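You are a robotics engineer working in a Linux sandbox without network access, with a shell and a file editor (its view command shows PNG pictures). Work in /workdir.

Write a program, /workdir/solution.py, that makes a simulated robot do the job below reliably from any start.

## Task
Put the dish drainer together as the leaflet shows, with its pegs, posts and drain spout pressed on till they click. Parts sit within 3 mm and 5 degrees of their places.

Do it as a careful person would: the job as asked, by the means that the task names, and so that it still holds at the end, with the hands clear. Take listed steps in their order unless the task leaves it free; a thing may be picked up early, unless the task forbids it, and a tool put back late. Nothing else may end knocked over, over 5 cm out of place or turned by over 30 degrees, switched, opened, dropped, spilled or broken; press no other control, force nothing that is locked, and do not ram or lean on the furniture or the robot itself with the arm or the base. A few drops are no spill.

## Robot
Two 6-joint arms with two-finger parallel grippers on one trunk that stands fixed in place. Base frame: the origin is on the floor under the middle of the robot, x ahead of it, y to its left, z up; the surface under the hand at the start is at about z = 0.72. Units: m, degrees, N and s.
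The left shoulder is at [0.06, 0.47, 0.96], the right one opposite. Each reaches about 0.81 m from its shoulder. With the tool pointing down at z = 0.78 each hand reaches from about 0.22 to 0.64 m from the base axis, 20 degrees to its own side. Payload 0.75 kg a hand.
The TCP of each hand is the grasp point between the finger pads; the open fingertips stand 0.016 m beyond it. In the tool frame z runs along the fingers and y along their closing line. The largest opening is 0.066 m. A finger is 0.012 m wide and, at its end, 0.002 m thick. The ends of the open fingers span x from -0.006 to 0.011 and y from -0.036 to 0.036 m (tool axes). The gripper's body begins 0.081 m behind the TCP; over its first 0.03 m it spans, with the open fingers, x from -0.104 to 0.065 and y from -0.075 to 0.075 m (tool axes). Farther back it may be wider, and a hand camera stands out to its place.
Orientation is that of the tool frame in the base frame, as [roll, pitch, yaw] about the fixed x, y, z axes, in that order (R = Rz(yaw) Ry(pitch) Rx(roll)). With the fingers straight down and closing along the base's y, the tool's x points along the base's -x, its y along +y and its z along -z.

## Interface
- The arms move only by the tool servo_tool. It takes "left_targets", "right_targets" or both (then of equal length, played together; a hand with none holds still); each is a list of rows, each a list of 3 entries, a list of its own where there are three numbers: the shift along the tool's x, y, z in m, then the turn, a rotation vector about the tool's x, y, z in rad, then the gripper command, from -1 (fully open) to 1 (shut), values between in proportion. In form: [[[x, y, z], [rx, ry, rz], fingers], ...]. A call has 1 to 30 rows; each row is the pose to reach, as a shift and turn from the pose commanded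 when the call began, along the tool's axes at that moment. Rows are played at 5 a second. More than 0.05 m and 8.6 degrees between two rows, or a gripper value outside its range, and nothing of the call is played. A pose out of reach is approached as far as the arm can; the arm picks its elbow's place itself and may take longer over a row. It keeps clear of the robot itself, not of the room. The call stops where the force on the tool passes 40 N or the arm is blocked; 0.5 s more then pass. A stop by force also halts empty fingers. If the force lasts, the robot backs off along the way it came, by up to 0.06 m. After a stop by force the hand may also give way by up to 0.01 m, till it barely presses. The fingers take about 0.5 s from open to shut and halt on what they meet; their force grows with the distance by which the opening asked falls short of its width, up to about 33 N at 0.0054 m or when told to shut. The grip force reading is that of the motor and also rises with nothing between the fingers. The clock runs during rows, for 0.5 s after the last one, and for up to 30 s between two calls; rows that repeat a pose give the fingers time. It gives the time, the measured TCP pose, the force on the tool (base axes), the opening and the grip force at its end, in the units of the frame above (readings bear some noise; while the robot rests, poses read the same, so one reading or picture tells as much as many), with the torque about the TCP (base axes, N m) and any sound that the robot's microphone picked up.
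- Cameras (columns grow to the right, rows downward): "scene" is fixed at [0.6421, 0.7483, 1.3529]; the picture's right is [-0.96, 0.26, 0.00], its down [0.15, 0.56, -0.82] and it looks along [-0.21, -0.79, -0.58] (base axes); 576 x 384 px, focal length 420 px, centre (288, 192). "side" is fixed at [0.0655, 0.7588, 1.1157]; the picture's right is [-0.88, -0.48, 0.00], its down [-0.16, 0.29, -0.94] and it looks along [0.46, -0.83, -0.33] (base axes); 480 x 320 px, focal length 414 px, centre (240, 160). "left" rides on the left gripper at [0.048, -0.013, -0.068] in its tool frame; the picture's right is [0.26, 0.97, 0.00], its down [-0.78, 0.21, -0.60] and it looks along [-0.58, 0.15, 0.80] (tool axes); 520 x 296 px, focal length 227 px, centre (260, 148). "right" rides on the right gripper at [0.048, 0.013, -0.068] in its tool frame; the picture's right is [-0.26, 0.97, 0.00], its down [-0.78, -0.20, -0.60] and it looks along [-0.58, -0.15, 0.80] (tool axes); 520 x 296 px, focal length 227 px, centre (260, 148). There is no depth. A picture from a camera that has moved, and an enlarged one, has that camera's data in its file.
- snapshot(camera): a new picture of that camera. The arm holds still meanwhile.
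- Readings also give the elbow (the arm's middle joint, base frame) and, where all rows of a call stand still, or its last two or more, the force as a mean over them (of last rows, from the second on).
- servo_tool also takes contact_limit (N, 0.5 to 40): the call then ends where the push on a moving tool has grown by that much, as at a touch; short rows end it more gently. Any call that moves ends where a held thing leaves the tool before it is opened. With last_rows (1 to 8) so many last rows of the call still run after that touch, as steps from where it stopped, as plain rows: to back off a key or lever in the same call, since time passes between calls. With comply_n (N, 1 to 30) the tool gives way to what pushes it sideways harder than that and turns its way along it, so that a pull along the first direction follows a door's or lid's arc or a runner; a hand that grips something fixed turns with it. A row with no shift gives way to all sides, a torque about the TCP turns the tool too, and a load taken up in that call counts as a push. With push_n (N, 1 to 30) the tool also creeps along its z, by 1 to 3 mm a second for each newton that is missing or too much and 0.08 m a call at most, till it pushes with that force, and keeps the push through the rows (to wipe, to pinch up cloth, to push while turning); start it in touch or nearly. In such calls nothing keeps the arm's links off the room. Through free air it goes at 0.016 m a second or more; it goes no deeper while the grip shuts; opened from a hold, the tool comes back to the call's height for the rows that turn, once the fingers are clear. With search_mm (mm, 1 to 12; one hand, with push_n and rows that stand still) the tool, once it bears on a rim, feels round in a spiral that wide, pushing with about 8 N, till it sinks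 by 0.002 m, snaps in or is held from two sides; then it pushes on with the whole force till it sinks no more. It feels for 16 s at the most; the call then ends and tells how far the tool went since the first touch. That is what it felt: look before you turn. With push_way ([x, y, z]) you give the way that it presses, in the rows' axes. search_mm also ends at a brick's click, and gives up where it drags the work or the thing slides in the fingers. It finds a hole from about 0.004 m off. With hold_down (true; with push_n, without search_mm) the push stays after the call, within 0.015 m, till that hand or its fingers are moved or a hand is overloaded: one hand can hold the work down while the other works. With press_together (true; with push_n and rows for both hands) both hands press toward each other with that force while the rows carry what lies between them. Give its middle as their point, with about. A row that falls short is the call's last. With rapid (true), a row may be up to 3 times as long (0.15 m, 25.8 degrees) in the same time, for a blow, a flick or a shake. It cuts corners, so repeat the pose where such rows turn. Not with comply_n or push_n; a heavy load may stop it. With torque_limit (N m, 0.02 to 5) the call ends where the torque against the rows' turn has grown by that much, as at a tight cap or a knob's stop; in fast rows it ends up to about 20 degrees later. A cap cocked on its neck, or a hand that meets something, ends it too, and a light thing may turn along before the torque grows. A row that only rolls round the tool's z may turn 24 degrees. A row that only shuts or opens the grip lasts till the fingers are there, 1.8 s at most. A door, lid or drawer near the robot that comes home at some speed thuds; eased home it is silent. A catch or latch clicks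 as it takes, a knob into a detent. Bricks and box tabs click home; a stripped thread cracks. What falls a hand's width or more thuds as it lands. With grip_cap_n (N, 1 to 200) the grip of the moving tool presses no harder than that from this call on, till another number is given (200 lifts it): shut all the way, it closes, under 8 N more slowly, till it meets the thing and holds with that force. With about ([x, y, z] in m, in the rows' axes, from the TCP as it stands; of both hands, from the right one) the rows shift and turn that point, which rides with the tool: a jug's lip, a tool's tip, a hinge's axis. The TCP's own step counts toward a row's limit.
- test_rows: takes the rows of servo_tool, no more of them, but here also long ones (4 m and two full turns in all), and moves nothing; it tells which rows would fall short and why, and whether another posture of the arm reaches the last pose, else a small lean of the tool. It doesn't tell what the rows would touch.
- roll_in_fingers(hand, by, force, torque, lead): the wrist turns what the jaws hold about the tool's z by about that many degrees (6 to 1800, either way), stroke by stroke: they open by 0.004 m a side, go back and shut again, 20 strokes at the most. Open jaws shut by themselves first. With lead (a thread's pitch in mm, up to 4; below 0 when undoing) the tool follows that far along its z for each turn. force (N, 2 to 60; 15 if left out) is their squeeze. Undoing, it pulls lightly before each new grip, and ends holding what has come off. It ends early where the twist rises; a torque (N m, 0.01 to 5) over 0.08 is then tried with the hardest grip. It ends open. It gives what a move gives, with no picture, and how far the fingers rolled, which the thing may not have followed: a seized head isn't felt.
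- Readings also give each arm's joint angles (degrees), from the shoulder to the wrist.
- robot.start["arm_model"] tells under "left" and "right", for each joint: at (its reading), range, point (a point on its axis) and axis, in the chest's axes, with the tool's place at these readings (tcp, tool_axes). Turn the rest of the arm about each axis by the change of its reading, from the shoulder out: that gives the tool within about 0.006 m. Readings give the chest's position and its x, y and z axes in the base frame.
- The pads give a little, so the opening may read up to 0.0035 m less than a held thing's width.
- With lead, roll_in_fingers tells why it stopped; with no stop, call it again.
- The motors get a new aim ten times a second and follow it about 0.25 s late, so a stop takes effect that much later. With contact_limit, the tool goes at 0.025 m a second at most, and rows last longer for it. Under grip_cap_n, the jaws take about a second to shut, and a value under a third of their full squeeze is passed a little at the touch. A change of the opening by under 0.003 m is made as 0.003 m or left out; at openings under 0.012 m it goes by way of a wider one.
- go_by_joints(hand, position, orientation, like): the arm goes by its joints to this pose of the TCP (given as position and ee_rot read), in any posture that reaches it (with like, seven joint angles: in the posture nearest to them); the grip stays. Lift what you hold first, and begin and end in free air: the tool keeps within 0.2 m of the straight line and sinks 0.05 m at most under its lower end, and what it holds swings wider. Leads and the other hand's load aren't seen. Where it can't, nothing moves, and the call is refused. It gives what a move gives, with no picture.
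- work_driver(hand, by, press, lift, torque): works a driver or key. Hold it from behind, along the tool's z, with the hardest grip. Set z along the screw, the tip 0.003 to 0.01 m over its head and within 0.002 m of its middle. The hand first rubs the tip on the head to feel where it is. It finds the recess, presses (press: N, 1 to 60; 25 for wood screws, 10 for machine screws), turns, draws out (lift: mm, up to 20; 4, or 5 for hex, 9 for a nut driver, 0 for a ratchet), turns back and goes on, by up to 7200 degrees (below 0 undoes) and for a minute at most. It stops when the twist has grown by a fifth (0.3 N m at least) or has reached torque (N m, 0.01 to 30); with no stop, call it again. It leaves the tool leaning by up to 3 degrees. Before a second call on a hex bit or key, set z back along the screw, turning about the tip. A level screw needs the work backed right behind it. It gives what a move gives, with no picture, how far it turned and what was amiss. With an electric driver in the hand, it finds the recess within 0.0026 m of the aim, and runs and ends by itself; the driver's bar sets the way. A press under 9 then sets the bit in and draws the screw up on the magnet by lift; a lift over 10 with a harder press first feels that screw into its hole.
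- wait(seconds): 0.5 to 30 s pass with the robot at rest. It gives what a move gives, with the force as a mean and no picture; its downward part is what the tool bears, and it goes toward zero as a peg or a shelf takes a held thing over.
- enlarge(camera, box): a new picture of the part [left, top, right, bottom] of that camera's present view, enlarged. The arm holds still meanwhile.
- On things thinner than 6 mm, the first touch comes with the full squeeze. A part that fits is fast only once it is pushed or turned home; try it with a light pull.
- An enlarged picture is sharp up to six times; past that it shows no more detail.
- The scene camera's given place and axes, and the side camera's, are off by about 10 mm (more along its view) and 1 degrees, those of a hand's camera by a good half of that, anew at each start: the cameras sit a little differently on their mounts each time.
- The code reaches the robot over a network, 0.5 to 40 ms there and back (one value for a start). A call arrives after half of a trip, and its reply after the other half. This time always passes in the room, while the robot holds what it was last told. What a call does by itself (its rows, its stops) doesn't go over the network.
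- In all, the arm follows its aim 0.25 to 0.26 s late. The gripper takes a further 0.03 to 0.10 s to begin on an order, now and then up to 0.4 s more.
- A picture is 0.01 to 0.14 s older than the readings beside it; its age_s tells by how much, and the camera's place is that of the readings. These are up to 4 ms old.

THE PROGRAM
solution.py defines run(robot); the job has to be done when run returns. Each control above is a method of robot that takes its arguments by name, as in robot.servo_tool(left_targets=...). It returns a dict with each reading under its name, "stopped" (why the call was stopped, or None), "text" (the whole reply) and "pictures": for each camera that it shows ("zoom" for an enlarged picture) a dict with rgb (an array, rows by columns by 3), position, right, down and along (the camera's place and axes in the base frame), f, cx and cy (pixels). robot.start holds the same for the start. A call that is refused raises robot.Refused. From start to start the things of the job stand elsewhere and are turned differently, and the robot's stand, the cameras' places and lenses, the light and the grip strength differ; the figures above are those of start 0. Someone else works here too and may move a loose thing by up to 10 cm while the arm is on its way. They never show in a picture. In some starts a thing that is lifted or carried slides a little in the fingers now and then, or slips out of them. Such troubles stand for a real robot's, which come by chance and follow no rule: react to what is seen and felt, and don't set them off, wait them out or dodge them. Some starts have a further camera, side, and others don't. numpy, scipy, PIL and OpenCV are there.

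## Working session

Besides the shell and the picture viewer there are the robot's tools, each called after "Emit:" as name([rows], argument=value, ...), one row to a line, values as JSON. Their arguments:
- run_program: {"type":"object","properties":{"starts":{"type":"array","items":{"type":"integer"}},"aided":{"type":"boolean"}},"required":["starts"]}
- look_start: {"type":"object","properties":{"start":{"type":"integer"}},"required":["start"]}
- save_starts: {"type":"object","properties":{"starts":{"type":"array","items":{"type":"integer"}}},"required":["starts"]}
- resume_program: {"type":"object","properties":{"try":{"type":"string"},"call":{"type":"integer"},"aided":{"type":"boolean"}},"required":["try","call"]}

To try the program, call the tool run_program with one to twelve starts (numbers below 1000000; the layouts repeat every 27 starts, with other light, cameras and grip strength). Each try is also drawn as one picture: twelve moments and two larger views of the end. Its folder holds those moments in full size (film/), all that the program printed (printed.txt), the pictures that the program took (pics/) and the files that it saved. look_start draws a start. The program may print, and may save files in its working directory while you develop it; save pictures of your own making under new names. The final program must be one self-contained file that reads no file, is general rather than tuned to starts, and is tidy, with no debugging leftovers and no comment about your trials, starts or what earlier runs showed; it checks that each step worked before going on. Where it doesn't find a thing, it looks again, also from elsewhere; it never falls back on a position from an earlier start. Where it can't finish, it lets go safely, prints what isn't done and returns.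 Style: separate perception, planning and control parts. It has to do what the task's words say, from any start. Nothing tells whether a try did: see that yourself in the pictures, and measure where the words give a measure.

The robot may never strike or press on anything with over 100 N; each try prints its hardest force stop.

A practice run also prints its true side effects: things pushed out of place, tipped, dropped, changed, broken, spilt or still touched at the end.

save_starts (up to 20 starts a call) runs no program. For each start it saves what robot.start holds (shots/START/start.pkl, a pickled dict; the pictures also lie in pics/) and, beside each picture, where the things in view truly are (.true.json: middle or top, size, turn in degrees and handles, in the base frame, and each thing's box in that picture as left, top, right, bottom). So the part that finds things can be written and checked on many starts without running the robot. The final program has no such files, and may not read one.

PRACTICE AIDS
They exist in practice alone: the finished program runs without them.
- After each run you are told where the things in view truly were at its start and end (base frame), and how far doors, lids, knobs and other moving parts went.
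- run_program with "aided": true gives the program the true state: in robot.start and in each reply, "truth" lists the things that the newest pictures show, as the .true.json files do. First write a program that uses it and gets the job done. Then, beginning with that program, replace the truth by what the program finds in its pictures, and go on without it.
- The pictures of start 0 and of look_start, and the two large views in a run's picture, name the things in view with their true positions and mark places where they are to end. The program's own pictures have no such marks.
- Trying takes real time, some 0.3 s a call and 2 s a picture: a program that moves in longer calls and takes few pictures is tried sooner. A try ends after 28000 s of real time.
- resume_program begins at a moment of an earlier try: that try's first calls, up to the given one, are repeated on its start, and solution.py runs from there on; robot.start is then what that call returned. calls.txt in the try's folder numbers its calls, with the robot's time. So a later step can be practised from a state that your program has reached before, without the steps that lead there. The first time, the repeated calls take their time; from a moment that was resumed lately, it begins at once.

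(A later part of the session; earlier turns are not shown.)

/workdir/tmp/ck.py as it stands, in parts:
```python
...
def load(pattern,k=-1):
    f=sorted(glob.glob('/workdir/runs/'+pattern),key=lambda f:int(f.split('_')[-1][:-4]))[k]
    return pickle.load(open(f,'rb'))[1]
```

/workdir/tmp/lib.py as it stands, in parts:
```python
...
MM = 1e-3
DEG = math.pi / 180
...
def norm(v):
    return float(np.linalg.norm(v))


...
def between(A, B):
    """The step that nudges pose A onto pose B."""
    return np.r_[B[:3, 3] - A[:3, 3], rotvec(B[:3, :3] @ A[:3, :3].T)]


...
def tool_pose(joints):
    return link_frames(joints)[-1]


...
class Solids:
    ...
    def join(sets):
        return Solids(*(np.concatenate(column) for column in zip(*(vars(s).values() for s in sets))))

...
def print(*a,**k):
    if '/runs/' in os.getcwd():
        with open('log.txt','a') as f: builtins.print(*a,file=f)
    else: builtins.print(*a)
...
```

Emit:
run_program(starts=[2289,2375], aided=true)

```text
start 2289: the program ran to its end; ended at 536 s after 679 calls; force stops 0; side effects: none; picture: runs/053_start2289/film.png
truly, at the start (base frame, m): plate hoop middle [0.54, 0.38, 0.775], turned -90.0 degrees; plate hoop middle [0.54, 0.348, 0.775], turned -90.0 degrees; plate hoop middle [0.54, 0.316, 0.775], turned -90.0 degrees; plate hoop middle [0.54, 0.284, 0.775], turned -90.0 degrees; cutlery cup middle [0.414, 0.259, 0.757], turned -82.0 degrees; orange divider middle [0.4, 0.38, 0.774], turned -90.0 degrees; side rail middle [0.339, -0.045, 0.726], turned 89.0 degrees; side rail middle [0.631, 0.086, 0.726], turned -89.0 degrees; yellow tumbler peg middle [0.534, -0.218, 0.778], turned -90.0 degrees; yellow tumbler peg middle [0.534, -0.27, 0.778],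 turned -90.0 degrees; yellow tumbler peg middle [0.534, -0.322, 0.778], turned -90.0 degrees; white corner post middle [0.586, -0.192, 0.772], turned -90.0 degrees; white corner post middle [0.586, -0.244, 0.772], turned -90.0 degrees; white corner post middle [0.586, -0.296, 0.772], turned -90.0 degrees; white corner post middle [0.586, -0.348, 0.772], turned -90.0 degrees; grey drain spout middle [0.446, -0.161, 0.73], turned 19.0 degrees
truly, at the end (base frame, m): plate hoop middle [0.54, 0.38, 0.775], turned -90.0 degrees; plate hoop middle [0.54, 0.348, 0.775], turned -90.0 degrees; plate hoop middle [0.54, 0.316, 0.775], turned -90.0 degrees; plate hoop middle [0.54, 0.287, 0.775], turned -90.0 degrees; cutlery cup middle [0.422, 0.298, 0.757], turned -92.0 degrees; orange divider middle [0.4, 0.38, 0.774], turned -90.0 degrees; side rail middle [0.339, -0.045, 0.726], turned 89.0 degrees; side rail middle [0.631, 0.086, 0.726], turned -89.0 degrees; yellow tumbler peg middle [0.537, -0.225, 0.779], turned -91.0 degrees; yellow tumbler peg middle [0.534, -0.27, 0.778], turned -90.0 degrees; yellow tumbler peg middle [0.534, -0.322, 0.778], turned -90.0 degrees; white corner post middle [0.586, -0.192, 0.772], turned -90.0 degrees; white corner post middle [0.586, -0.244, 0.772], turned -90.0 degrees; white corner post middle [0.586, -0.296, 0.772], turned -90.0 degrees; white corner post middle [0.586, -0.348, 0.772], turned -90.0 degrees; grey drain spout middle [0.339, -0.35, 0.729], turned -54.0 degrees

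start 2375: the program ran to its end; ended at 758 s after 1032 calls; force stops 0; side effects: none; picture: runs/053_start2375/film.png
truly, at the start (base frame, m): plate hoop middle [0.54, 0.23, 0.775], turned -90.0 degrees; plate hoop middle [0.54, 0.198, 0.775], turned -90.0 degrees; plate hoop middle [0.54, 0.166, 0.775], turned -90.0 degrees; plate hoop middle [0.54, 0.134, 0.775], turned -90.0 degrees; cutlery cup middle [0.409, 0.122, 0.757], turned 94.0 degrees; orange divider middle [0.4, 0.23, 0.774], turned -90.0 degrees; side rail middle [0.342, -0.235, 0.726], turned 95.0 degrees; side rail middle [0.644, -0.14, 0.726], turned -88.0 degrees; yellow tumbler peg middle [0.534, -0.368, 0.778], turned -90.0 degrees; yellow tumbler peg middle [0.534, -0.42, 0.778], turned -90.0 degrees; yellow tumbler peg middle [0.534, -0.472, 0.778], turned -90.0 degrees; white corner post middle [0.586, -0.342, 0.772], turned -90.0 degrees; white corner post middle [0.586, -0.394, 0.772], turned -90.0 degrees; white corner post middle [0.586, -0.446, 0.772], turned -90.0 degrees; white corner post middle [0.586, -0.498, 0.772], turned -90.0 degrees; grey drain spout middle [0.522, -0.298, 0.73], turned 10.0 degrees
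truly, at the end (base frame, m): plate hoop middle [0.54, 0.23, 0.775], turned -90.0 degrees; plate hoop middle [0.54, 0.198, 0.775], turned -90.0 degrees; plate hoop middle [0.54, 0.166, 0.775], turned -90.0 degrees; plate hoop middle [0.54, 0.137, 0.775], turned -90.0 degrees; cutlery cup middle [0.412, 0.15, 0.757], turned 108.0 degrees; orange divider middle [0.4, 0.23, 0.774], turned -90.0 degrees; side rail middle [0.342, -0.235, 0.726], turned 95.0 degrees; side rail middle [0.644, -0.139, 0.726], turned -88.0 degrees; yellow tumbler peg middle [0.534, -0.367, 0.778], turned -90.0 degrees; yellow tumbler peg middle [0.534, -0.42, 0.778], turned -90.0 degrees; yellow tumbler peg middle [0.534, -0.472, 0.778], turned -90.0 degrees; white corner post middle [0.586, -0.342, 0.772], turned -90.0 degrees; white corner post middle [0.586, -0.394, 0.772], turned -90.0 degrees; white corner post middle [0.586, -0.446, 0.772], turned -90.0 degrees; white corner post middle [0.586, -0.498, 0.772], turned -90.0 degrees; grey drain spout middle [0.469, -0.229, 0.744], turned 178.0 degrees
```

```bash
cd /workdir && for s in 2289 2375; do grep -E "press|TEXT|DONE|NOT YET|Trying|Letting" runs/053_start$s/log.txt | cut -c1-150; done
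```

```text
[186s L17] press 8.5 0.5 [5.5 1.1 6. ] G 30.7 w 15.8 F [ -3. -12.   2.] off [ 0.73 -0.11  1.42] [-0.4  -0.97 -0.33] sup 0.71 truth-est [-4.71 -1.18  0
[188s L18] press 12.0 0.7 [8.  2.9 5.6] G 31.0 w 15.8 F [ -8. -20.   2.] off [ 0.63 -0.49  1.53] [-0.64 -0.91 -0.46] sup 0.73 truth-est [-5.09 -1.02 -
[190s L19] press 15.5 0.6 [ 0.6 10.9  3.5] G 31.0 w 15.8 F [ -9. -23.   2.] off [ 0.62 -0.61  1.42] [-0.71 -0.76 -0.57] sup 0.73 truth-est [-5.16 -1.1
[192s L20] press 19.0 0.6 [ 0.1 14.4  3.4] G 31.0 w 15.8 F [ -2. -19.   1.] off [ 0.57 -0.64  1.39] [-0.93 -0.72 -0.63] sup 0.74 truth-est [-5.07 -1.1
   TEXT ['heard: snap']
[193s L21] press 22.5 2.2 [ 0.2 17.5  3.3] G 31.1 w 16.0 F [ -1. -22.   1.] off [ 0.59 -0.12  0.46] [-0.83 -0.74 -0.58] sup 0.74 truth-est [-4.66 -1.0
[195s L22] press 26.0 6.2 [ 1.9 20.7  2.2] G 30.8 w 16.0 F [ -7. -28.   1.] off [ 0.38 -0.12 -0.29] [-0.23  0.16 -0.73] sup 0.75 truth-est [-5.23 -1.6
[197s L23] press 29.5 6.5 [ 4.8 23.2  0.3] G 31.4 w 16.0 F [  8. -21.  -2.] off [ 0.43 -0.21 -0.34] [-0.51 -0.02 -0.79] sup 0.75 truth-est [-5.23 -2.0
   TEXT ['stops so far: 1', 'stopped in row 1 (left hand): the arm was blocked; the commanded pose is now the measured one']
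Letting go of the spout in its seat: stopped in row 1 (left hand): the arm was blocked; the commanded pose is now the measured one
   TEXT ['stops so far: 1']
[209s L24] NOT YET spout [-0.22 -0.21 -0.3 ] [ 0.04  0.53 -0.86] truth-est [-4.31 -2.44 -0.55] tilt 90 yaw 180.0
[231s L32] press 8.5 0.1 [2.8 2.7 5.5] G 31.5 w 15.8 F [ 0. -7.  3.] off [ 0.64 -0.35 -0.49] [-0.04 -0.07 -0.05] sup 0.73 truth-est [-4.03 -3.32 -1.23
[233s L33] press 12.0 0.1 [-4.7 10.9  4.7] G 31.0 w 15.8 F [ 5. -7.  2.] off [ 0.63 -0.35 -0.47] [-0.11 -0.13 -0.16] sup 0.72 truth-est [-4.06 -3.27 -
[235s L34] press 15.5 0.2 [5.5 7.5 3.7] G 30.8 w 15.8 F [  4. -10.   3.] off [ 0.7  -0.34 -0.53] [-0.09 -0.15 -0.31] sup 0.74 truth-est [-4.07 -3.3  -
[236s L35] press 19.0 1.0 [-0.5 14.7  2.8] G 30.6 w 16.0 F [  7. -11.  -1.] off [ 0.52 -0.19 -0.46] [-0.1  -0.02 -0.24] sup 0.75 truth-est [-4.92 -3.0
[238s L36] press 22.5 4.7 [ 7.9 13.9  4. ] G 30.9 w 16.1 F [  8. -13.  -4.] off [ 0.75 -0.37 -0.55] [-0.16 -0.12 -0.41] sup 0.72 truth-est [-4.4  -3.2
[240s L37] press 26.0 6.1 [ 2.5 20.4  1.3] G 31.1 w 16.0 F [  1. -24.  -4.] off [ 0.7  -0.36 -0.53] [-0.04 -0.05 -0.65] sup 0.73 truth-est [-4.72 -2.3
[242s L38] press 29.5 6.2 [ 5.8 21.5  2.7] G 30.7 w 16.0 F [  8. -22.   1.] off [ 0.66 -0.39 -0.49] [-0.19 -0.12 -0.87] sup 0.74 truth-est [-4.38 -2.5
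   TEXT ['stops so far: 2', 'stopped in row 1 (left hand): the arm was blocked; the commanded pose is now the measured one']
Letting go of the spout in its seat: stopped in row 1 (left hand): the arm was blocked; the commanded pose is now the measured one
   TEXT ['stops so far: 2']
[254s L39] NOT YET spout [ 0.77 -0.48 -1.83] [-0.11 -0.33 -0.67] truth-est [-4.4  -3.23 -1.27] tilt 90 yaw 179.0
[281s L46] press 8.5 0.0 [1.  3.7 4.8] G 30.9 w 15.8 F [ -7. -14.   1.] off [ 1.02 -0.68 -0.74] [ 0.02 -0.04 -0.14] sup 0.70 truth-est [-3.7  -4.1  -0
[283s L47] press 12.0 0.1 [-1.6  9.3  5.6] G 30.9 w 15.8 F [ 8. -6. -4.] off [ 0.97 -0.62 -0.68] [ 0.06 -0.11 -0.12] sup 0.73 truth-est [-3.71 -3.89 -
[284s L48] press 15.5 0.2 [-2.2 13.9  1.2] G 30.5 w 16.0 F [ 6. -9.  1.] off [ 0.97 -0.64 -0.69] [-0.02 -0.15 -0.24] sup 0.72 truth-est [-3.45 -4.15 -
[286s L49] press 19.0 0.4 [ 1.  13.9  3.7] G 30.9 w 16.0 F [  3. -16.  -2.] off [ 0.97 -0.65 -0.7 ] [ 0.07 -0.09 -0.29] sup 0.72 truth-est [-4.28 -4.6
[288s L50] press 22.5 2.7 [-1.6 18.8  1.7] G 30.8 w 16.1 F [  4. -15.  -3.] off [ 0.84 -0.48 -0.62] [ 0.01 -0.08 -0.6 ] sup 0.73 truth-est [-3.24 -4.2
[290s L51] press 26.0 6.0 [-2.4 23.9  0.9] G 30.7 w 16.1 F [  1. -22.  -5.] off [ 0.72 -0.49 -0.54] [-0.07  0.03 -0.87] sup 0.78 truth-est [-4.18 -3.8
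[292s L52] press 29.5 6.1 [ 1.3 25.3  0.9] G 30.4 w 16.5 F [  9. -20.  -5.] off [ 0.68 -0.3  -0.55] [-0.03 -0.01 -0.75] sup 0.78 truth-est [-3.96 -3.3
   TEXT ['stops so far: 3', 'stopped in row 1 (left hand): the arm was blocked; the commanded pose is now the measured one']
Letting go of the spout in its seat: stopped in row 1 (left hand): the arm was blocked; the commanded pose is now the measured one
   TEXT ['stops so far: 3']
[303s L53] NOT YET spout [ 0.67 -0.46 -1.7 ] [ 0.1  -0.07 -0.7 ] truth-est [-4.01 -4.59 -1.31] tilt 90 yaw 179.0
[326s L61] press 8.5 0.1 [2.  3.6 4.4] G 30.8 w 15.8 F [ -8. -15.   2.] off [ 1.07 -0.73 -0.73] [ 0.24 -0.04  0.01] sup 0.72 truth-est [-3.66 -3.85 -0
[328s L62] press 12.0 0.1 [-1.1  9.   4.3] G 31.4 w 15.8 F [ 5. -7.  1.] off [ 0.98 -0.64 -0.68] [ 0.06 -0.21 -0.12] sup 0.74 truth-est [-3.6  -3.65 -
[330s L63] press 15.5 0.2 [3.6 9.4 3.8] G 31.2 w 16.0 F [ -1. -15.   4.] off [ 1.01 -0.69 -0.74] [ 0.02 -0.22 -0.14] sup 0.75 truth-est [-3.55 -3.59 -
[332s L64] press 19.0 0.5 [-1.5 15.9  2.6] G 30.8 w 16.0 F [  2. -16.   4.] off [ 0.93 -0.61 -0.64] [-0.11 -0.26 -0.14] sup 0.75 truth-est [-3.46 -3.4
[333s L65] press 22.5 2.5 [-3.1 21.2  2.2] G 31.0 w 16.1 F [ -1. -19.   2.] off [ 0.96 -0.63 -0.68] [-0.18 -0.32 -0.36] sup 0.77 truth-est [-3.71 -3.6
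[335s L66] press 26.0 6.1 [ 2.6 20.4  0.5] G 30.4 w 16.3 F [  4. -19.   1.] off [ 0.93 -0.52 -0.67] [-0.33 -0.42 -0.45] sup 0.78 truth-est [-3.22 -3.4
[337s L67] press 29.5 6.7 [ 4.9 22.5  2.2] G 31.0 w 16.3 F [ -2. -31.   2.] off [ 0.7  -0.46 -0.59] [-0.18 -0.01 -0.51] sup 0.78 truth-est [-4.   -3.6
   TEXT ['stops so far: 4', 'stopped in row 1 (left hand): the arm was blocked; the commanded pose is now the measured one']
Letting go of the spout in its seat: stopped in row 1 (left hand): the arm was blocked; the commanded pose is now the measured one
   TEXT ['stops so far: 4']
[349s L68] NOT YET spout [ 0.61 -0.39 -0.59] [-0.03 -0.24 -0.48] truth-est [-2.84 -3.73 -1.17] tilt 90 yaw 178.0
[373s L76] press 8.5 -0.0 [4.5 2.2 6.5] G 31.1 w 15.8 F [ 0. -7.  0.] off [ 0.71 -0.35 -0.56] [ 0.09 -0.1  -0.25] sup 0.77 truth-est [-2.87 -3.64 -1.2
[375s L77] press 12.0 -0.1 [-0.7  8.2  5.5] G 31.6 w 15.8 F [ 3. -9. -0.] off [ 0.88 -0.41 -0.65] [-0.01 -0.23 -0.25] sup 0.75 truth-est [-2.9  -3.63 
[376s L78] press 15.5 0.0 [ 2.1  9.6 -1.2] G 31.0 w 16.0 F [ -0. -16.   5.] off [ 0.92 -0.42 -0.6 ] [-0.11 -0.31 -0.26] sup 0.75 truth-est [-2.9  -3.5
[378s L79] press 19.0 0.1 [ 2.9 13.1  1.1] G 30.8 w 16.0 F [ -2. -20.   4.] off [ 0.84 -0.45 -0.57] [-0.11 -0.24 -0.27] sup 0.75 truth-est [-2.9  -3.5
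[380s L80] press 22.5 2.5 [ 3.2 16.2  3.3] G 30.9 w 16.0 F [ -0. -20.   2.] off [ 0.69 -0.48 -0.6 ] [-0.16 -0.12 -0.38] sup 0.75 truth-est [-3.57 -3.5
[382s L81] press 26.0 6.6 [-1.8 23.1  4. ] G 31.9 w 16.0 F [ -3. -24.  -2.] off [ 0.44 -0.34 -0.43] [-0.01  0.29 -0.74] sup 0.77 truth-est [-2.81 -3.3
[383s L82] press 29.5 7.0 [ 2.2 24.5  0.1] G 31.7 w 16.3 F [  5. -23.  -2.] off [ 0.68 -0.17 -0.34] [-0.29 -0.13 -0.93] sup 0.76 truth-est [-3.31 -2.5
[386s L83] press 33.0 6.8 [ 2.2  2.6 -0.4] G 30.9 w 16.0 F [-4. -7. -0.] off [ 0.62 -0.24 -0.61] [ 0.07 -0.04 -1.04] sup 0.79 truth-est [-3.14 -3.64 -
[387s L84] press 36.5 6.8 [0.8 7.1 4.5] G 30.7 w 16.0 F [ 0. -8.  1.] off [ 0.52 -0.28 -0.59] [-0.05  0.03 -1.18] sup 0.78 truth-est [-2.99 -3.53 -1.0
[389s L85] press 40.0 6.9 [3.4 8.4 2.1] G 31.1 w 16.0 F [ 3. -8.  3.] off [ 0.43 -0.35 -0.53] [-0.02  0.06 -1.27] sup 0.78 truth-est [-3.02 -3.46 -1.0
[391s L86] press 43.5 6.8 [6.2 9.6 5.8] G 31.0 w 16.1 F [  2. -12.   2.] off [ 0.51 -0.44 -0.58] [-0.17  0.01 -1.56] sup 0.77 truth-est [-3.11 -3.47 -
[392s L87] press 47.0 6.8 [ 1.  19.   4.7] G 31.4 w 16.3 F [  1. -19.  12.] off [ 0.46 -0.36 -0.43] [-0.24 -0.01 -1.85] sup 0.77 truth-est [-3.   -3.3
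   TEXT ['heard: pop', 'stops so far: 4']
   TEXT ['stops so far: 4']
   TEXT ['stops so far: 5', 'stopped in row 3 (left hand): the arm was blocked (hand on something outside); the commanded pose is now the measured one
Trying again: stopped in row 3 (left hand): the arm was blocked (hand on something outside); the commanded pose is now the measured one
   TEXT ['stops so far: 5']
[494s L97] NOT YET spout [-12.97 128.89 306.5 ] [121.01  -1.62  -3.17] truth-est [-4.35 -3.88 -0.66] tilt 93 yaw -54.0
Trying again: there is no way to handle the spout
[167s L12] NOT YET spout [-12.87  37.47 174.31] [31.54 -2.55 -0.77] truth-est [-0.45 -2.35 -1.59] tilt 93 yaw -141.0
[233s L25] press 8.5 -0.0 [-5.2 10.2  4. ] G 27.9 w 14.8 F [ 8. -4. -4.] off [-0.19 -0.38  1.18] [-0.46  0.03 -0.15] sup 0.71 truth-est [-0.24 -1.56 -
[234s L26] press 12.0 0.0 [2.1 4.7 4. ] G 28.1 w 14.8 F [ 8. -7. -4.] off [ 0.01 -0.28  1.08] [-0.63 -0.13 -0.25] sup 0.71 truth-est [-0.05 -1.65 -1.1
[236s L27] press 15.5 -0.0 [7.6 2.6 4.5] G 28.3 w 14.8 F [  6. -12.  -5.] off [0.12 0.03 0.97] [-0.73 -0.31 -0.21] sup 0.71 truth-est [-0.73 -1.73 -1.
   TEXT ['heard: snap']
[238s L28] press 19.0 -0.0 [-1.3 16.5  6.2] G 27.6 w 14.8 F [  2. -16.  -1.] off [ 0.3  -0.1   0.82] [-0.85 -0.39 -0.18] sup 0.72 truth-est [ 0.24 -0.
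[240s L29] press 22.5 -0.1 [-1.7 20.5  5.8] G 27.7 w 14.8 F [ -6. -23.   0.] off [ 0.55 -0.33 -0.18] [-0.79 -0.36 -0.16] sup 0.73 truth-est [ 0.11 -1.
[242s L30] press 26.0 -0.0 [-9.1 30.   5. ] G 27.8 w 14.8 F [ -4. -27.   0.] off [ 0.67 -0.4  -0.29] [-0.88 -0.49 -0.33] sup 0.71 truth-est [-0.73 -2.
[243s L31] press 29.5 1.0 [-6.2 29.5  5.3] G 27.9 w 15.2 F [  6. -25.  -2.] off [ 0.36 -0.36 -0.28] [-0.81 -0.45 -0.22] sup 0.75 truth-est [ 0.02 -2.2
[245s L32] press 33.0 6.3 [ 4.5 22.4  4.4] G 27.9 w 15.2 F [ -3. -30.  -1.] off [ 0.25 -0.26 -0.28] [-0.46  0.32 -0.05] sup 0.78 truth-est [-0.45 -2.8
   TEXT ['stops so far: 1', 'stopped in row 1 (left hand): the arm was blocked; the commanded pose is now the measured one']
Letting go of the spout in its seat: stopped in row 1 (left hand): the arm was blocked; the commanded pose is now the measured one
   TEXT ['stops so far: 1']
[257s L33] NOT YET spout [ 0.37 -0.37 -0.37] [-0.03  0.64  0.04] truth-est [-0.71 -2.89 -1.88] tilt 90 yaw 179.0
[281s L40] press 8.5 -0.2 [-6.3 10.   3.5] G 27.8 w 14.8 F [ -5. -11.   7.] off [ 0.39 -0.27 -0.42] [-0.2   0.11 -0.15] sup 0.75 truth-est [-0.98 -1.9
[283s L41] press 12.0 -0.1 [ 9.5 -3.5  3.1] G 27.5 w 14.8 F [  0. -10.   1.] off [ 0.43 -0.29 -0.41] [-0.25  0.02 -0.34] sup 0.75 truth-est [-0.98 -1.
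[285s L42] press 15.5 -0.1 [-1.4 11.6  8. ] G 27.9 w 14.8 F [  2. -12.  -2.] off [ 0.4  -0.31 -0.37] [-0.25  0.1  -0.46] sup 0.73 truth-est [-0.97 -1.
[287s L43] press 19.0 0.1 [7.  7.8 2.7] G 27.2 w 14.8 F [  5. -14.   0.] off [ 0.37 -0.25 -0.31] [-0.31  0.07 -0.58] sup 0.75 truth-est [-0.89 -1.82 -
[289s L44] press 22.5 0.2 [-2.8 21.8  0.4] G 27.8 w 14.8 F [  6. -19.   1.] off [ 0.33 -0.19 -0.35] [-0.31  0.12 -0.32] sup 0.76 truth-est [-0.85 -1.8
[290s L45] press 26.0 0.9 [-3.6 24.9  0.6] G 28.7 w 15.2 F [  3. -22.   3.] off [ 0.39 -0.26 -0.32] [-0.44 -0.01 -0.43] sup 0.74 truth-est [-0.86 -2.5
[292s L46] press 29.5 5.4 [ 6.7 17.4  3.9] G 27.7 w 15.2 F [  1. -25.   2.] off [ 0.33 -0.31 -0.24] [-0.43  0.31 -0.22] sup 0.77 truth-est [-0.83 -2.4
   TEXT ['stops so far: 2', 'stopped in row 1 (left hand): the arm was blocked; the commanded pose is now the measured one']
Letting go of the spout in its seat: stopped in row 1 (left hand): the arm was blocked; the commanded pose is now the measured one
   TEXT ['stops so far: 2']
[304s L47] NOT YET spout [ 0.32  0.05 -0.11] [-0.05  0.43 -0.14] truth-est [-0.54 -2.09 -1.82] tilt 90 yaw 179.0
[327s L54] press 8.5 0.0 [-2.2  7.1  4.9] G 27.8 w 14.8 F [-0. -8.  3.] off [ 0.37 -0.2  -0.25] [-0.27  0.06  0.22] sup 0.77 truth-est [-0.97 -1.98 -1
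[328s L55] press 12.0 -0.0 [3.4 4.4 6.5] G 27.8 w 14.8 F [ -4. -12.   1.] off [ 0.44 -0.23 -0.38] [-0.36  0.16  0.02] sup 0.75 truth-est [-0.94 -2.1  
[330s L56] press 15.5 0.0 [4.  7.  4.3] G 27.6 w 14.8 F [ -1. -16.   5.] off [ 0.48 -0.27 -0.35] [-0.4  -0.02 -0.1 ] sup 0.74 truth-est [-0.94 -2.05 -
[332s L57] press 19.0 0.1 [5.1 9.5 7.7] G 27.9 w 14.8 F [  1. -18.   6.] off [ 0.4  -0.31 -0.36] [-0.36  0.02 -0.18] sup 0.75 truth-est [-0.98 -2.03 -
[334s L58] press 22.5 0.3 [-9.5 27.6  5.7] G 28.5 w 14.8 F [  4. -19.   0.] off [ 0.37 -0.27 -0.25] [-0.45  0.04 -0.33] sup 0.74 truth-est [-0.91 -1.9
[336s L59] press 26.0 1.2 [-5.1 27.   7.4] G 28.3 w 14.8 F [  4. -22.  -2.] off [ 0.37 -0.18 -0.38] [-0.41  0.19 -0.32] sup 0.74 truth-est [-0.87 -1.9
[337s L60] press 29.5 5.9 [-4.3 28.5  1.6] G 27.0 w 14.8 F [  7. -22.  -1.] off [ 0.4  -0.21 -0.38] [-0.42  0.15 -0.03] sup 0.77 truth-est [-0.84 -1.9
   TEXT ['stops so far: 3', 'stopped in row 1 (left hand): the arm was blocked; the commanded pose is now the measured one']
Letting go of the spout in its seat: stopped in row 1 (left hand): the arm was blocked; the commanded pose is now the measured one
   TEXT ['stops so far: 3']
[349s L61] NOT YET spout [ 0.24 -0.25 -0.29] [-0.05  0.44  0.06] truth-est [-0.44 -1.93 -1.82] tilt 90 yaw 179.0
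[373s L68] press 8.5 -0.1 [ 8.3 -2.7  6.8] G 28.5 w 14.8 F [-0. -6.  2.] off [ 0.44 -0.33 -0.44] [-0.26  0.1  -0.13] sup 0.74 truth-est [-0.72 -2.09 -
[375s L69] press 12.0 0.0 [8.5 0.  8. ] G 28.0 w 14.8 F [ 5. -8. -1.] off [ 0.43 -0.31 -0.39] [-0.19  0.05 -0.21] sup 0.75 truth-est [-0.74 -2.02 -1.8
[377s L70] press 15.5 0.0 [-8.5 20.5  7. ] G 28.0 w 14.8 F [  4. -11.   0.] off [ 0.45 -0.3  -0.42] [-0.16  0.12 -0.26] sup 0.74 truth-est [-0.73 -2.0
[379s L71] press 19.0 0.1 [ 2.9 12.2  7.8] G 28.2 w 14.8 F [  2. -15.  -1.] off [ 0.47 -0.34 -0.42] [-0.31  0.07 -0.37] sup 0.73 truth-est [-0.71 -2.0
[380s L72] press 22.5 0.2 [-10.4  27.6   7.2] G 27.8 w 14.8 F [  1. -19.  -2.] off [ 0.43 -0.29 -0.41] [-0.24  0.17 -0.51] sup 0.74 truth-est [-0.69 -
[382s L73] press 26.0 1.8 [-12.3  34.4   9.5] G 27.7 w 14.8 F [  3. -20.  -1.] off [ 0.41 -0.26 -0.27] [-0.31  0.09 -0.42] sup 0.76 truth-est [-0.86 -
[384s L74] press 29.5 5.5 [13.  11.7  3.5] G 27.5 w 14.8 F [ -1. -24.  -1.] off [ 0.31 -0.17 -0.35] [-0.37  0.32 -0.34] sup 0.77 truth-est [-0.89 -2.7
   TEXT ['stops so far: 4', 'stopped in row 1 (left hand): the arm was blocked; the commanded pose is now the measured one']
Letting go of the spout in its seat: stopped in row 1 (left hand): the arm was blocked; the commanded pose is now the measured one
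   TEXT ['stops so far: 4']
[396s L75] NOT YET spout [ 0.4   0.07 -0.15] [-0.12  0.41 -0.29] truth-est [-0.64 -2.38 -1.94] tilt 90 yaw 179.0
[422s L82] press 8.5 0.0 [-9.  12.5  4.1] G 27.5 w 14.8 F [ -7. -11.   3.] off [ 0.45 -0.26 -0.4 ] [-0.33  0.17 -0.09] sup 0.73 truth-est [-0.82 -2.86
[423s L83] press 12.0 0.0 [ 8.3 -0.9  5.1] G 28.2 w 14.8 F [ 5. -7. -1.] off [ 0.48 -0.35 -0.4 ] [-0.41  0.04 -0.12] sup 0.72 truth-est [-0.88 -2.8  -
[425s L84] press 15.5 0.1 [7.1 2.9 3.8] G 27.8 w 14.8 F [  0. -14.   0.] off [ 0.54 -0.26 -0.36] [-0.42 -0.03 -0.17] sup 0.73 truth-est [-0.8  -2.78 -
[427s L85] press 19.0 0.1 [-9.6 23.   5.9] G 27.9 w 14.8 F [  0. -16.   4.] off [ 0.52 -0.2  -0.39] [-0.33  0.05 -0.2 ] sup 0.73 truth-est [-0.69 -2.8
[429s L86] press 22.5 0.1 [-0.2 18.3  4.8] G 27.8 w 14.8 F [  5. -17.   0.] off [ 0.58 -0.26 -0.45] [-0.38 -0.09 -0.42] sup 0.74 truth-est [-0.7  -2.9
[430s L87] press 26.0 0.3 [-0.5 21.5  4.9] G 27.6 w 14.8 F [  6. -20.  -3.] off [ 0.56 -0.25 -0.47] [-0.41  0.02 -0.49] sup 0.72 truth-est [-0.75 -2.9
[432s L88] press 29.5 2.0 [ 9.1 15.7  8.5] G 27.5 w 15.2 F [  5. -22.  -5.] off [ 0.44 -0.34 -0.38] [-0.37  0.06 -0.41] sup 0.75 truth-est [-0.86 -2.8
   TEXT ['stops so far: 5', 'stopped in row 1 (left hand): the arm was blocked; the commanded pose is now the measured one']
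Letting go of the spout in its seat: stopped in row 1 (left hand): the arm was blocked; the commanded pose is now the measured one
   TEXT ['stops so far: 5']
[445s L89] NOT YET spout [ 0.41  0.04 -0.36] [ 0.04  0.4  -0.16] truth-est [-0.55 -2.69 -1.96] tilt 90 yaw 179.0
[472s L96] press 8.5 -0.2 [ 6.7 -1.3  3. ] G 28.2 w 14.8 F [-0. -8.  1.] off [ 0.62 -0.29 -0.44] [-0.34  0.09 -0.08] sup 0.75 truth-est [-1.35 -2.97 -
[474s L97] press 12.0 -0.1 [1.2 6.4 4.6] G 27.9 w 14.8 F [ 6. -8. -1.] off [ 0.59 -0.29 -0.45] [-0.38  0.02 -0.21] sup 0.74 truth-est [-1.34 -2.99 -2.
[476s L98] press 15.5 -0.1 [-2.5 12.5 11.1] G 28.5 w 14.8 F [  3. -13.  -2.] off [ 0.62 -0.31 -0.45] [-0.48 -0.01 -0.25] sup 0.74 truth-est [-1.34 -2.
[478s L99] press 19.0 -0.0 [-0.9 15.3  7.7] G 27.9 w 14.8 F [  4. -16.  -1.] off [ 0.68 -0.34 -0.46] [-0.46 -0.09 -0.47] sup 0.74 truth-est [-1.32 -2.
[480s L100] press 22.5 0.1 [-0.4 18.2  8.9] G 28.2 w 14.8 F [  5. -18.  -1.] off [ 0.63 -0.35 -0.43] [-0.5  -0.14 -0.48] sup 0.74 truth-est [-1.33 -2.
[481s L101] press 26.0 1.1 [-10.2  31.5   8.5] G 27.5 w 14.8 F [  5. -21.  -3.] off [ 0.41 -0.31 -0.2 ] [-0.49  0.11 -0.58] sup 0.74 truth-est [-1.42 
[483s L102] press 29.5 6.0 [-10.1  35.    7.5] G 27.8 w 15.2 F [  7. -22.  -4.] off [ 0.12 -0.15 -0.08] [-0.46  0.45 -0.3 ] sup 0.77 truth-est [-1.36 
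[485s L103] press 33.0 6.2 [ 0.7 26.5  2.5] G 28.0 w 14.8 F [  4. -27.  -2.] off [ 0.36 -0.23 -0.18] [-0.55  0.04 -0.49] sup 0.76 truth-est [-1.41 -2.
   TEXT ['stops so far: 6', 'stopped in row 1 (left hand): the arm was blocked; the commanded pose is now the measured one']
Letting go of the spout in its seat: stopped in row 1 (left hand): the arm was blocked; the commanded pose is now the measured one
   TEXT ['stops so far: 6']
[497s L104] NOT YET spout [ 0.04  0.04 -0.19] [-0.09  0.85 -0.35] truth-est [-1.14 -2.33 -1.82] tilt 90 yaw 178.0
[525s L111] press 8.5 -0.1 [ 7.6 -2.4  5.7] G 27.8 w 14.8 F [ 2. -7.  1.] off [ 0.4  -0.34 -0.24] [-0.28  0.23  0.04] sup 0.76 truth-est [-0.83 -1.95 
[526s L112] press 12.0 -0.1 [-6.8 14.4  5.1] G 28.1 w 14.8 F [ 7. -6.  0.] off [ 0.47 -0.3  -0.3 ] [-0.31  0.09  0.01] sup 0.75 truth-est [-0.7  -2.03
[528s L113] press 15.5 -0.0 [3.5 7.9 7.2] G 28.1 w 14.8 F [  1. -13.   2.] off [ 0.37 -0.23 -0.2 ] [-0.31  0.17 -0.08] sup 0.75 truth-est [-0.69 -1.91
[530s L114] press 19.0 0.1 [ 3.9 10.9  7.2] G 28.5 w 14.8 F [  1. -14.  -0.] off [ 0.38 -0.25 -0.22] [-0.34  0.18 -0.36] sup 0.75 truth-est [-0.66 -1.
[532s L115] press 22.5 0.2 [-8.  24.9  6.8] G 27.6 w 14.8 F [  6. -17.  -4.] off [ 0.4  -0.28 -0.3 ] [-0.53  0.24 -0.47] sup 0.76 truth-est [-0.61 -1.
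[534s L116] press 26.0 0.9 [-0.1 23.1  4.9] G 27.9 w 14.8 F [  6. -20.  -4.] off [ 0.46 -0.32 -0.28] [-0.48  0.1  -0.39] sup 0.76 truth-est [-0.62 -1.
[536s L117] press 29.5 4.6 [ 3.1 20.4  4.3] G 28.4 w 15.2 F [  3. -21.  -4.] off [ 1.29 -0.34 -0.59] [-0.64 -0.25 -0.46] sup 0.74 truth-est [-0.44 -2.
[538s L118] press 33.0 5.1 [10.4 18.   7.4] G 27.9 w 15.2 F [ -2. -30.  -0.] off [ 0.78 -0.36 -0.44] [-0.64 -0.05 -0.52] sup 0.77 truth-est [-0.52 -2.
[540s L119] press 36.5 5.1 [1.6 1.  2.8] G 28.3 w 15.2 F [ 5. -2. -4.] off [ 0.57 -0.22 -0.39] [-0.41  0.08 -0.56] sup 0.76 truth-est [-0.8  -2.83 -0.
[542s L120] press 40.0 5.2 [-0.4  8.   2. ] G 27.9 w 15.2 F [ 4. -6. -3.] off [ 0.72 -0.37 -0.38] [-0.7  -0.14 -0.66] sup 0.75 truth-est [-1.04 -2.72 
[544s L121] press 43.5 5.1 [1.4 8.9 2.5] G 28.2 w 15.2 F [ 1. -9. -4.] off [ 0.86 -0.4  -0.5 ] [-0.55  0.08 -0.63] sup 0.75 truth-est [-1.37 -2.74 -1.
[545s L122] press 47.0 5.2 [-3.7 15.8  3.3] G 28.2 w 15.2 F [ -0. -13.  -4.] off [ 1.58 -0.5  -0.48] [-0.57 -0.28 -0.93] sup 0.72 truth-est [-0.7  -2.
   TEXT ['heard: pop', 'stops so far: 6']
   TEXT ['stops so far: 6']
   TEXT ['stops so far: 7', 'stopped in row 3 (left hand): the arm was blocked (hand on something outside); the commanded pose is now the measured one
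Trying again: stopped in row 3 (left hand): the arm was blocked (hand on something outside); the commanded pose is now the measured one
   TEXT ['stops so far: 7']
[653s L136] press 8.5 0.0 [1.3 2.5 8.8] G 28.3 w 14.8 F [ 0. -7.  1.] off [-0.05 -0.48  0.97] [-0.35 -0.25  0.21] sup 0.73 truth-est [-1.33 -1.6  -1.2
[655s L137] press 12.0 0.1 [-3.3 11.2  8.1] G 27.9 w 14.8 F [ -8. -15.   2.] off [ 0.16 -0.45  0.97] [-0.57 -0.34  0.14] sup 0.74 truth-est [-1.52 -1.
[657s L138] press 15.5 0.1 [-5.  15.2  6.4] G 27.9 w 14.8 F [ -8. -18.   4.] off [-0.11 -0.36  1.  ] [-0.63 -0.15  0.1 ] sup 0.76 truth-est [-1.52 -1.
[658s L139] press 19.0 -0.5 [-2.6 17.7  7.1] G 27.6 w 14.8 F [ -9. -22.   2.] off [-1.32 -0.45  0.18] [-0.6   2.83 -0.23] sup 0.77 truth-est [-1.44 -2
   TEXT ['heard: snap', 'stops so far: 7']
   TEXT ['stops so far: 7']
[660s L140] press 22.5 0.4 [ 0.1 18.4  9.2] G 27.7 w 14.8 F [  4. -16.  -2.] off [ 0.32 -0.67 -0.21] [-1.03 -0.76  0.16] sup 0.77 truth-est [-1.73 -2.
[662s L141] press 26.0 0.5 [-4.1 26.5  7.4] G 28.4 w 14.8 F [-12. -28.   3.] off [ 0.13 -0.35 -0.14] [-0.85 -0.28 -0.07] sup 0.76 truth-est [-1.07 -1.
[664s L142] press 29.5 0.4 [-0.1 24.5  7.4] G 28.0 w 14.8 F [ -7. -31.   1.] off [ 0.38 -0.62 -0.2 ] [-0.88 -0.27 -0.13] sup 0.76 truth-est [-1.47 -2.
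   TEXT ['stops so far: 8', 'stopped in row 1 (left hand): the arm was blocked (hand on something outside); the commanded pose is now the measured one
Letting go of the spout in its seat: stopped in row 1 (left hand): the arm was blocked (hand on something outside); the commanded pose is now the meas
   TEXT ['stops so far: 8']
[676s L143] NOT YET spout [ 0.32 -0.54 -0.35] [ 0.18  0.68 -0.33] truth-est [-1.05 -1.44 -1.1 ] tilt 90 yaw 177.0
[714s L153] press 8.5 -0.0 [-0.4  5.5  2.6] G 28.0 w 14.8 F [ -8. -11.   3.] off [ 0.1  -0.29 -0.28] [-0.2   0.54 -0.04] sup 0.76 truth-est [-1.59 -1.
[715s L154] press 12.0 0.1 [2.2 5.5 2.5] G 27.1 w 14.8 F [ 5. -8.  1.] off [ 0.11 -0.29 -0.16] [-0.36  0.53 -0.27] sup 0.74 truth-est [-1.08 -2.24 -0.
[717s L155] press 15.5 0.2 [7.6 6.2 2.6] G 28.1 w 14.8 F [  5. -12.   2.] off [ 0.23 -0.36 -0.23] [-0.3   0.33 -0.38] sup 0.74 truth-est [-1.19 -2.25 
[718s L156] press 19.0 0.2 [-0.1 15.7  3.3] G 28.0 w 14.8 F [  1. -16.   1.] off [ 0.44 -0.3  -0.27] [-0.46  0.16 -0.48] sup 0.75 truth-est [-1.13 -1.
[720s L157] press 22.5 0.4 [ 4.1 15.7  3.4] G 28.0 w 14.8 F [  4. -19.   5.] off [ 0.33 -0.43  0.03] [-0.93  0.13 -0.34] sup 0.72 truth-est [-1.28 -1.
[722s L158] press 26.0 1.0 [-1.7 25.   1. ] G 27.9 w 14.8 F [  3. -22.  -2.] off [ 0.51 -0.51 -0.21] [-0.53  0.08 -0.16] sup 0.73 truth-est [-1.6  -1.
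[723s L159] press 29.5 5.6 [-0.7 24.7  2.1] G 27.7 w 15.2 F [ -1. -26.  -1.] off [ 1.34 -0.65 -0.54] [-0.44 -0.02 -0.02] sup 0.75 truth-est [-1.73 -1.
   TEXT ['stops so far: 9', 'stopped in row 1 (left hand): the arm was blocked; the commanded pose is now the measured one']
Letting go of the spout in its seat: stopped in row 1 (left hand): the arm was blocked; the commanded pose is now the measured one
   TEXT ['stops so far: 9']
[735s L160] NOT YET spout [ 0.31  0.07 -0.27] [ 0.02  0.82 -0.06] truth-est [-1.13 -1.98 -1.07] tilt 90 yaw 178.0
```

```bash
cd /workdir && python3 - <<'E'
import sys,glob; sys.path.insert(0,'/workdir/tmp')
from lib import *
for s in (2289,2375):
    P=pickle.load(open(f'/workdir/runs/053_start{s}/plays.pkl','rb'))
    line=[]
    for p in P:
        d=between(tool_pose(p['q']),tool_pose(p['c'][-1]))
        if norm(d[:3])>0.052: line.append(f"{p['side'][0]}{norm(d[:3])/MM:.0f}/{norm(d[3:])/DEG:.0f}/{p['t']-p['t0']:.1f}")
        elif line and norm(d[:3])<0.02: print(int(p['t']),' '.join(line[:12])); line=[]
print('normal runs: largest lead by held kind / side')
R=collections.defaultdict(list)
for f in glob.glob('/workdir/runs/04[67]*/plays.pkl')+glob.glob('/workdir/runs/051*/plays.pkl'):
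    m=collections.defaultdict(float)
    for p in pickle.load(open(f,'rb')):
        d=between(tool_pose(p['q']),tool_pose(p['c'][-1])); k=p['held'] or p['side']
        m[k]=max(m[k],norm(d[:3])/MM)
    for k in m: R[k].append(int(m[k]))
for k in R: print(k,sorted(R[k])[::-1][:20])
E
```

```text
199 r61/7/0.8 l56/5/0.9 r67/7/0.9 l66/6/0.9 r75/8/0.8 l76/7/1.0 r93/10/1.1 l86/8/1.4
244 r59/6/0.7 l57/5/1.0 r65/7/0.7 l67/6/1.0 r77/8/0.7 l78/7/1.0 r88/9/0.8 l88/7/1.4
293 r59/6/0.7 l55/5/1.0 r69/7/0.7 l64/6/1.0 r78/8/0.7 l74/7/1.0 r89/9/0.7 l85/8/1.3
339 r55/6/0.7 l55/5/1.0 r62/6/0.7 l65/6/1.0 r71/7/0.7 l74/7/1.0 r82/8/0.7 l84/7/1.4
402 r54/6/0.7 l55/5/1.0 r62/6/0.7 l64/6/1.0 r73/8/0.7 l74/7/1.0 r84/9/0.7 l87/7/1.5 r95/10/0.7 l95/8/0.9 r104/11/0.8 l105/9/0.9
247 l60/6/1.0 r53/5/0.8 l71/7/1.0 r61/6/0.7 l81/8/1.0 r68/7/0.8 l92/9/1.0 r73/7/0.7 l102/10/1.4
294 l53/5/1.2 l65/6/1.0 r54/6/0.7 l76/7/1.0 r59/6/0.8 l88/8/0.9 r64/6/0.8 l99/9/1.5
340 l63/6/1.0 r53/6/0.8 l74/7/0.9 r61/6/0.8 l88/8/1.0 r64/6/0.9 l99/9/1.5
386 l63/6/1.0 r54/6/0.7 l75/7/1.0 r60/7/0.8 l88/8/1.0 r66/7/0.7 l98/9/1.5
435 l63/6/1.0 l74/7/1.0 r61/6/0.8 l84/8/1.0 r67/7/0.7 l95/9/1.0 r72/7/1.1
487 l59/6/1.1 r54/6/0.7 l70/7/1.0 r61/6/0.7 l81/8/1.1 r64/7/0.7 l95/9/1.0 r74/7/0.7 l106/10/1.4
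556 l61/6/1.0 r52/6/0.7 l73/7/1.1 r60/6/0.7 l84/8/1.0 r63/6/0.8 l94/9/1.0 r71/6/0.9 l104/9/1.6 r81/8/0.7 l115/10/1.0 r88/8/0.8
666 l61/6/0.9 r60/6/1.1 l73/7/0.9 r68/6/1.1 l84/8/0.9 r76/7/0.7 l94/9/1.3
725 l53/5/0.8 r53/6/0.9 l65/6/0.8 r62/6/0.8 l75/7/0.9 r69/7/0.7 l86/8/0.9 r76/7/0.7 l97/9/1.3
normal runs: largest lead by held kind / side
left [53, 51, 49, 48, 44, 43, 43, 43, 43, 43, 42, 40, 38, 37, 36, 35, 34, 33, 33, 32]
right [35, 32, 32, 32, 32, 32, 31, 31, 31, 31, 31, 31, 31, 30, 30, 30, 30, 30, 30, 30]
hoop [36, 35, 34, 34, 34, 31, 31, 30, 30, 29, 29, 29, 29, 29, 29, 27, 26, 26, 26, 25]
peg [47, 45, 42, 41, 34, 33, 31, 31, 31, 30, 30, 29, 29, 28, 28, 27, 27, 27, 26, 26]
cup [40, 38, 38, 38, 36, 33, 31, 31, 30, 29, 29, 29, 28, 28, 28, 28, 27, 27, 26, 26]
divider [41, 37, 36, 35, 33, 32, 31, 31, 28, 27, 26, 26, 25, 24, 23, 23, 23, 23, 21, 20]
spout [59, 59, 58, 56, 56, 56, 54, 53, 53, 52, 52, 51, 51, 50, 49, 48, 47, 45, 43, 40]
post [61, 60, 57, 54, 53, 50, 46, 46, 45, 43, 42, 42, 40, 40, 39, 39, 39, 38, 38, 37]
rail [258, 42, 39, 37, 35, 34, 33, 32, 31, 31, 31, 31, 31, 30, 30, 30, 30, 29, 29, 27]
```

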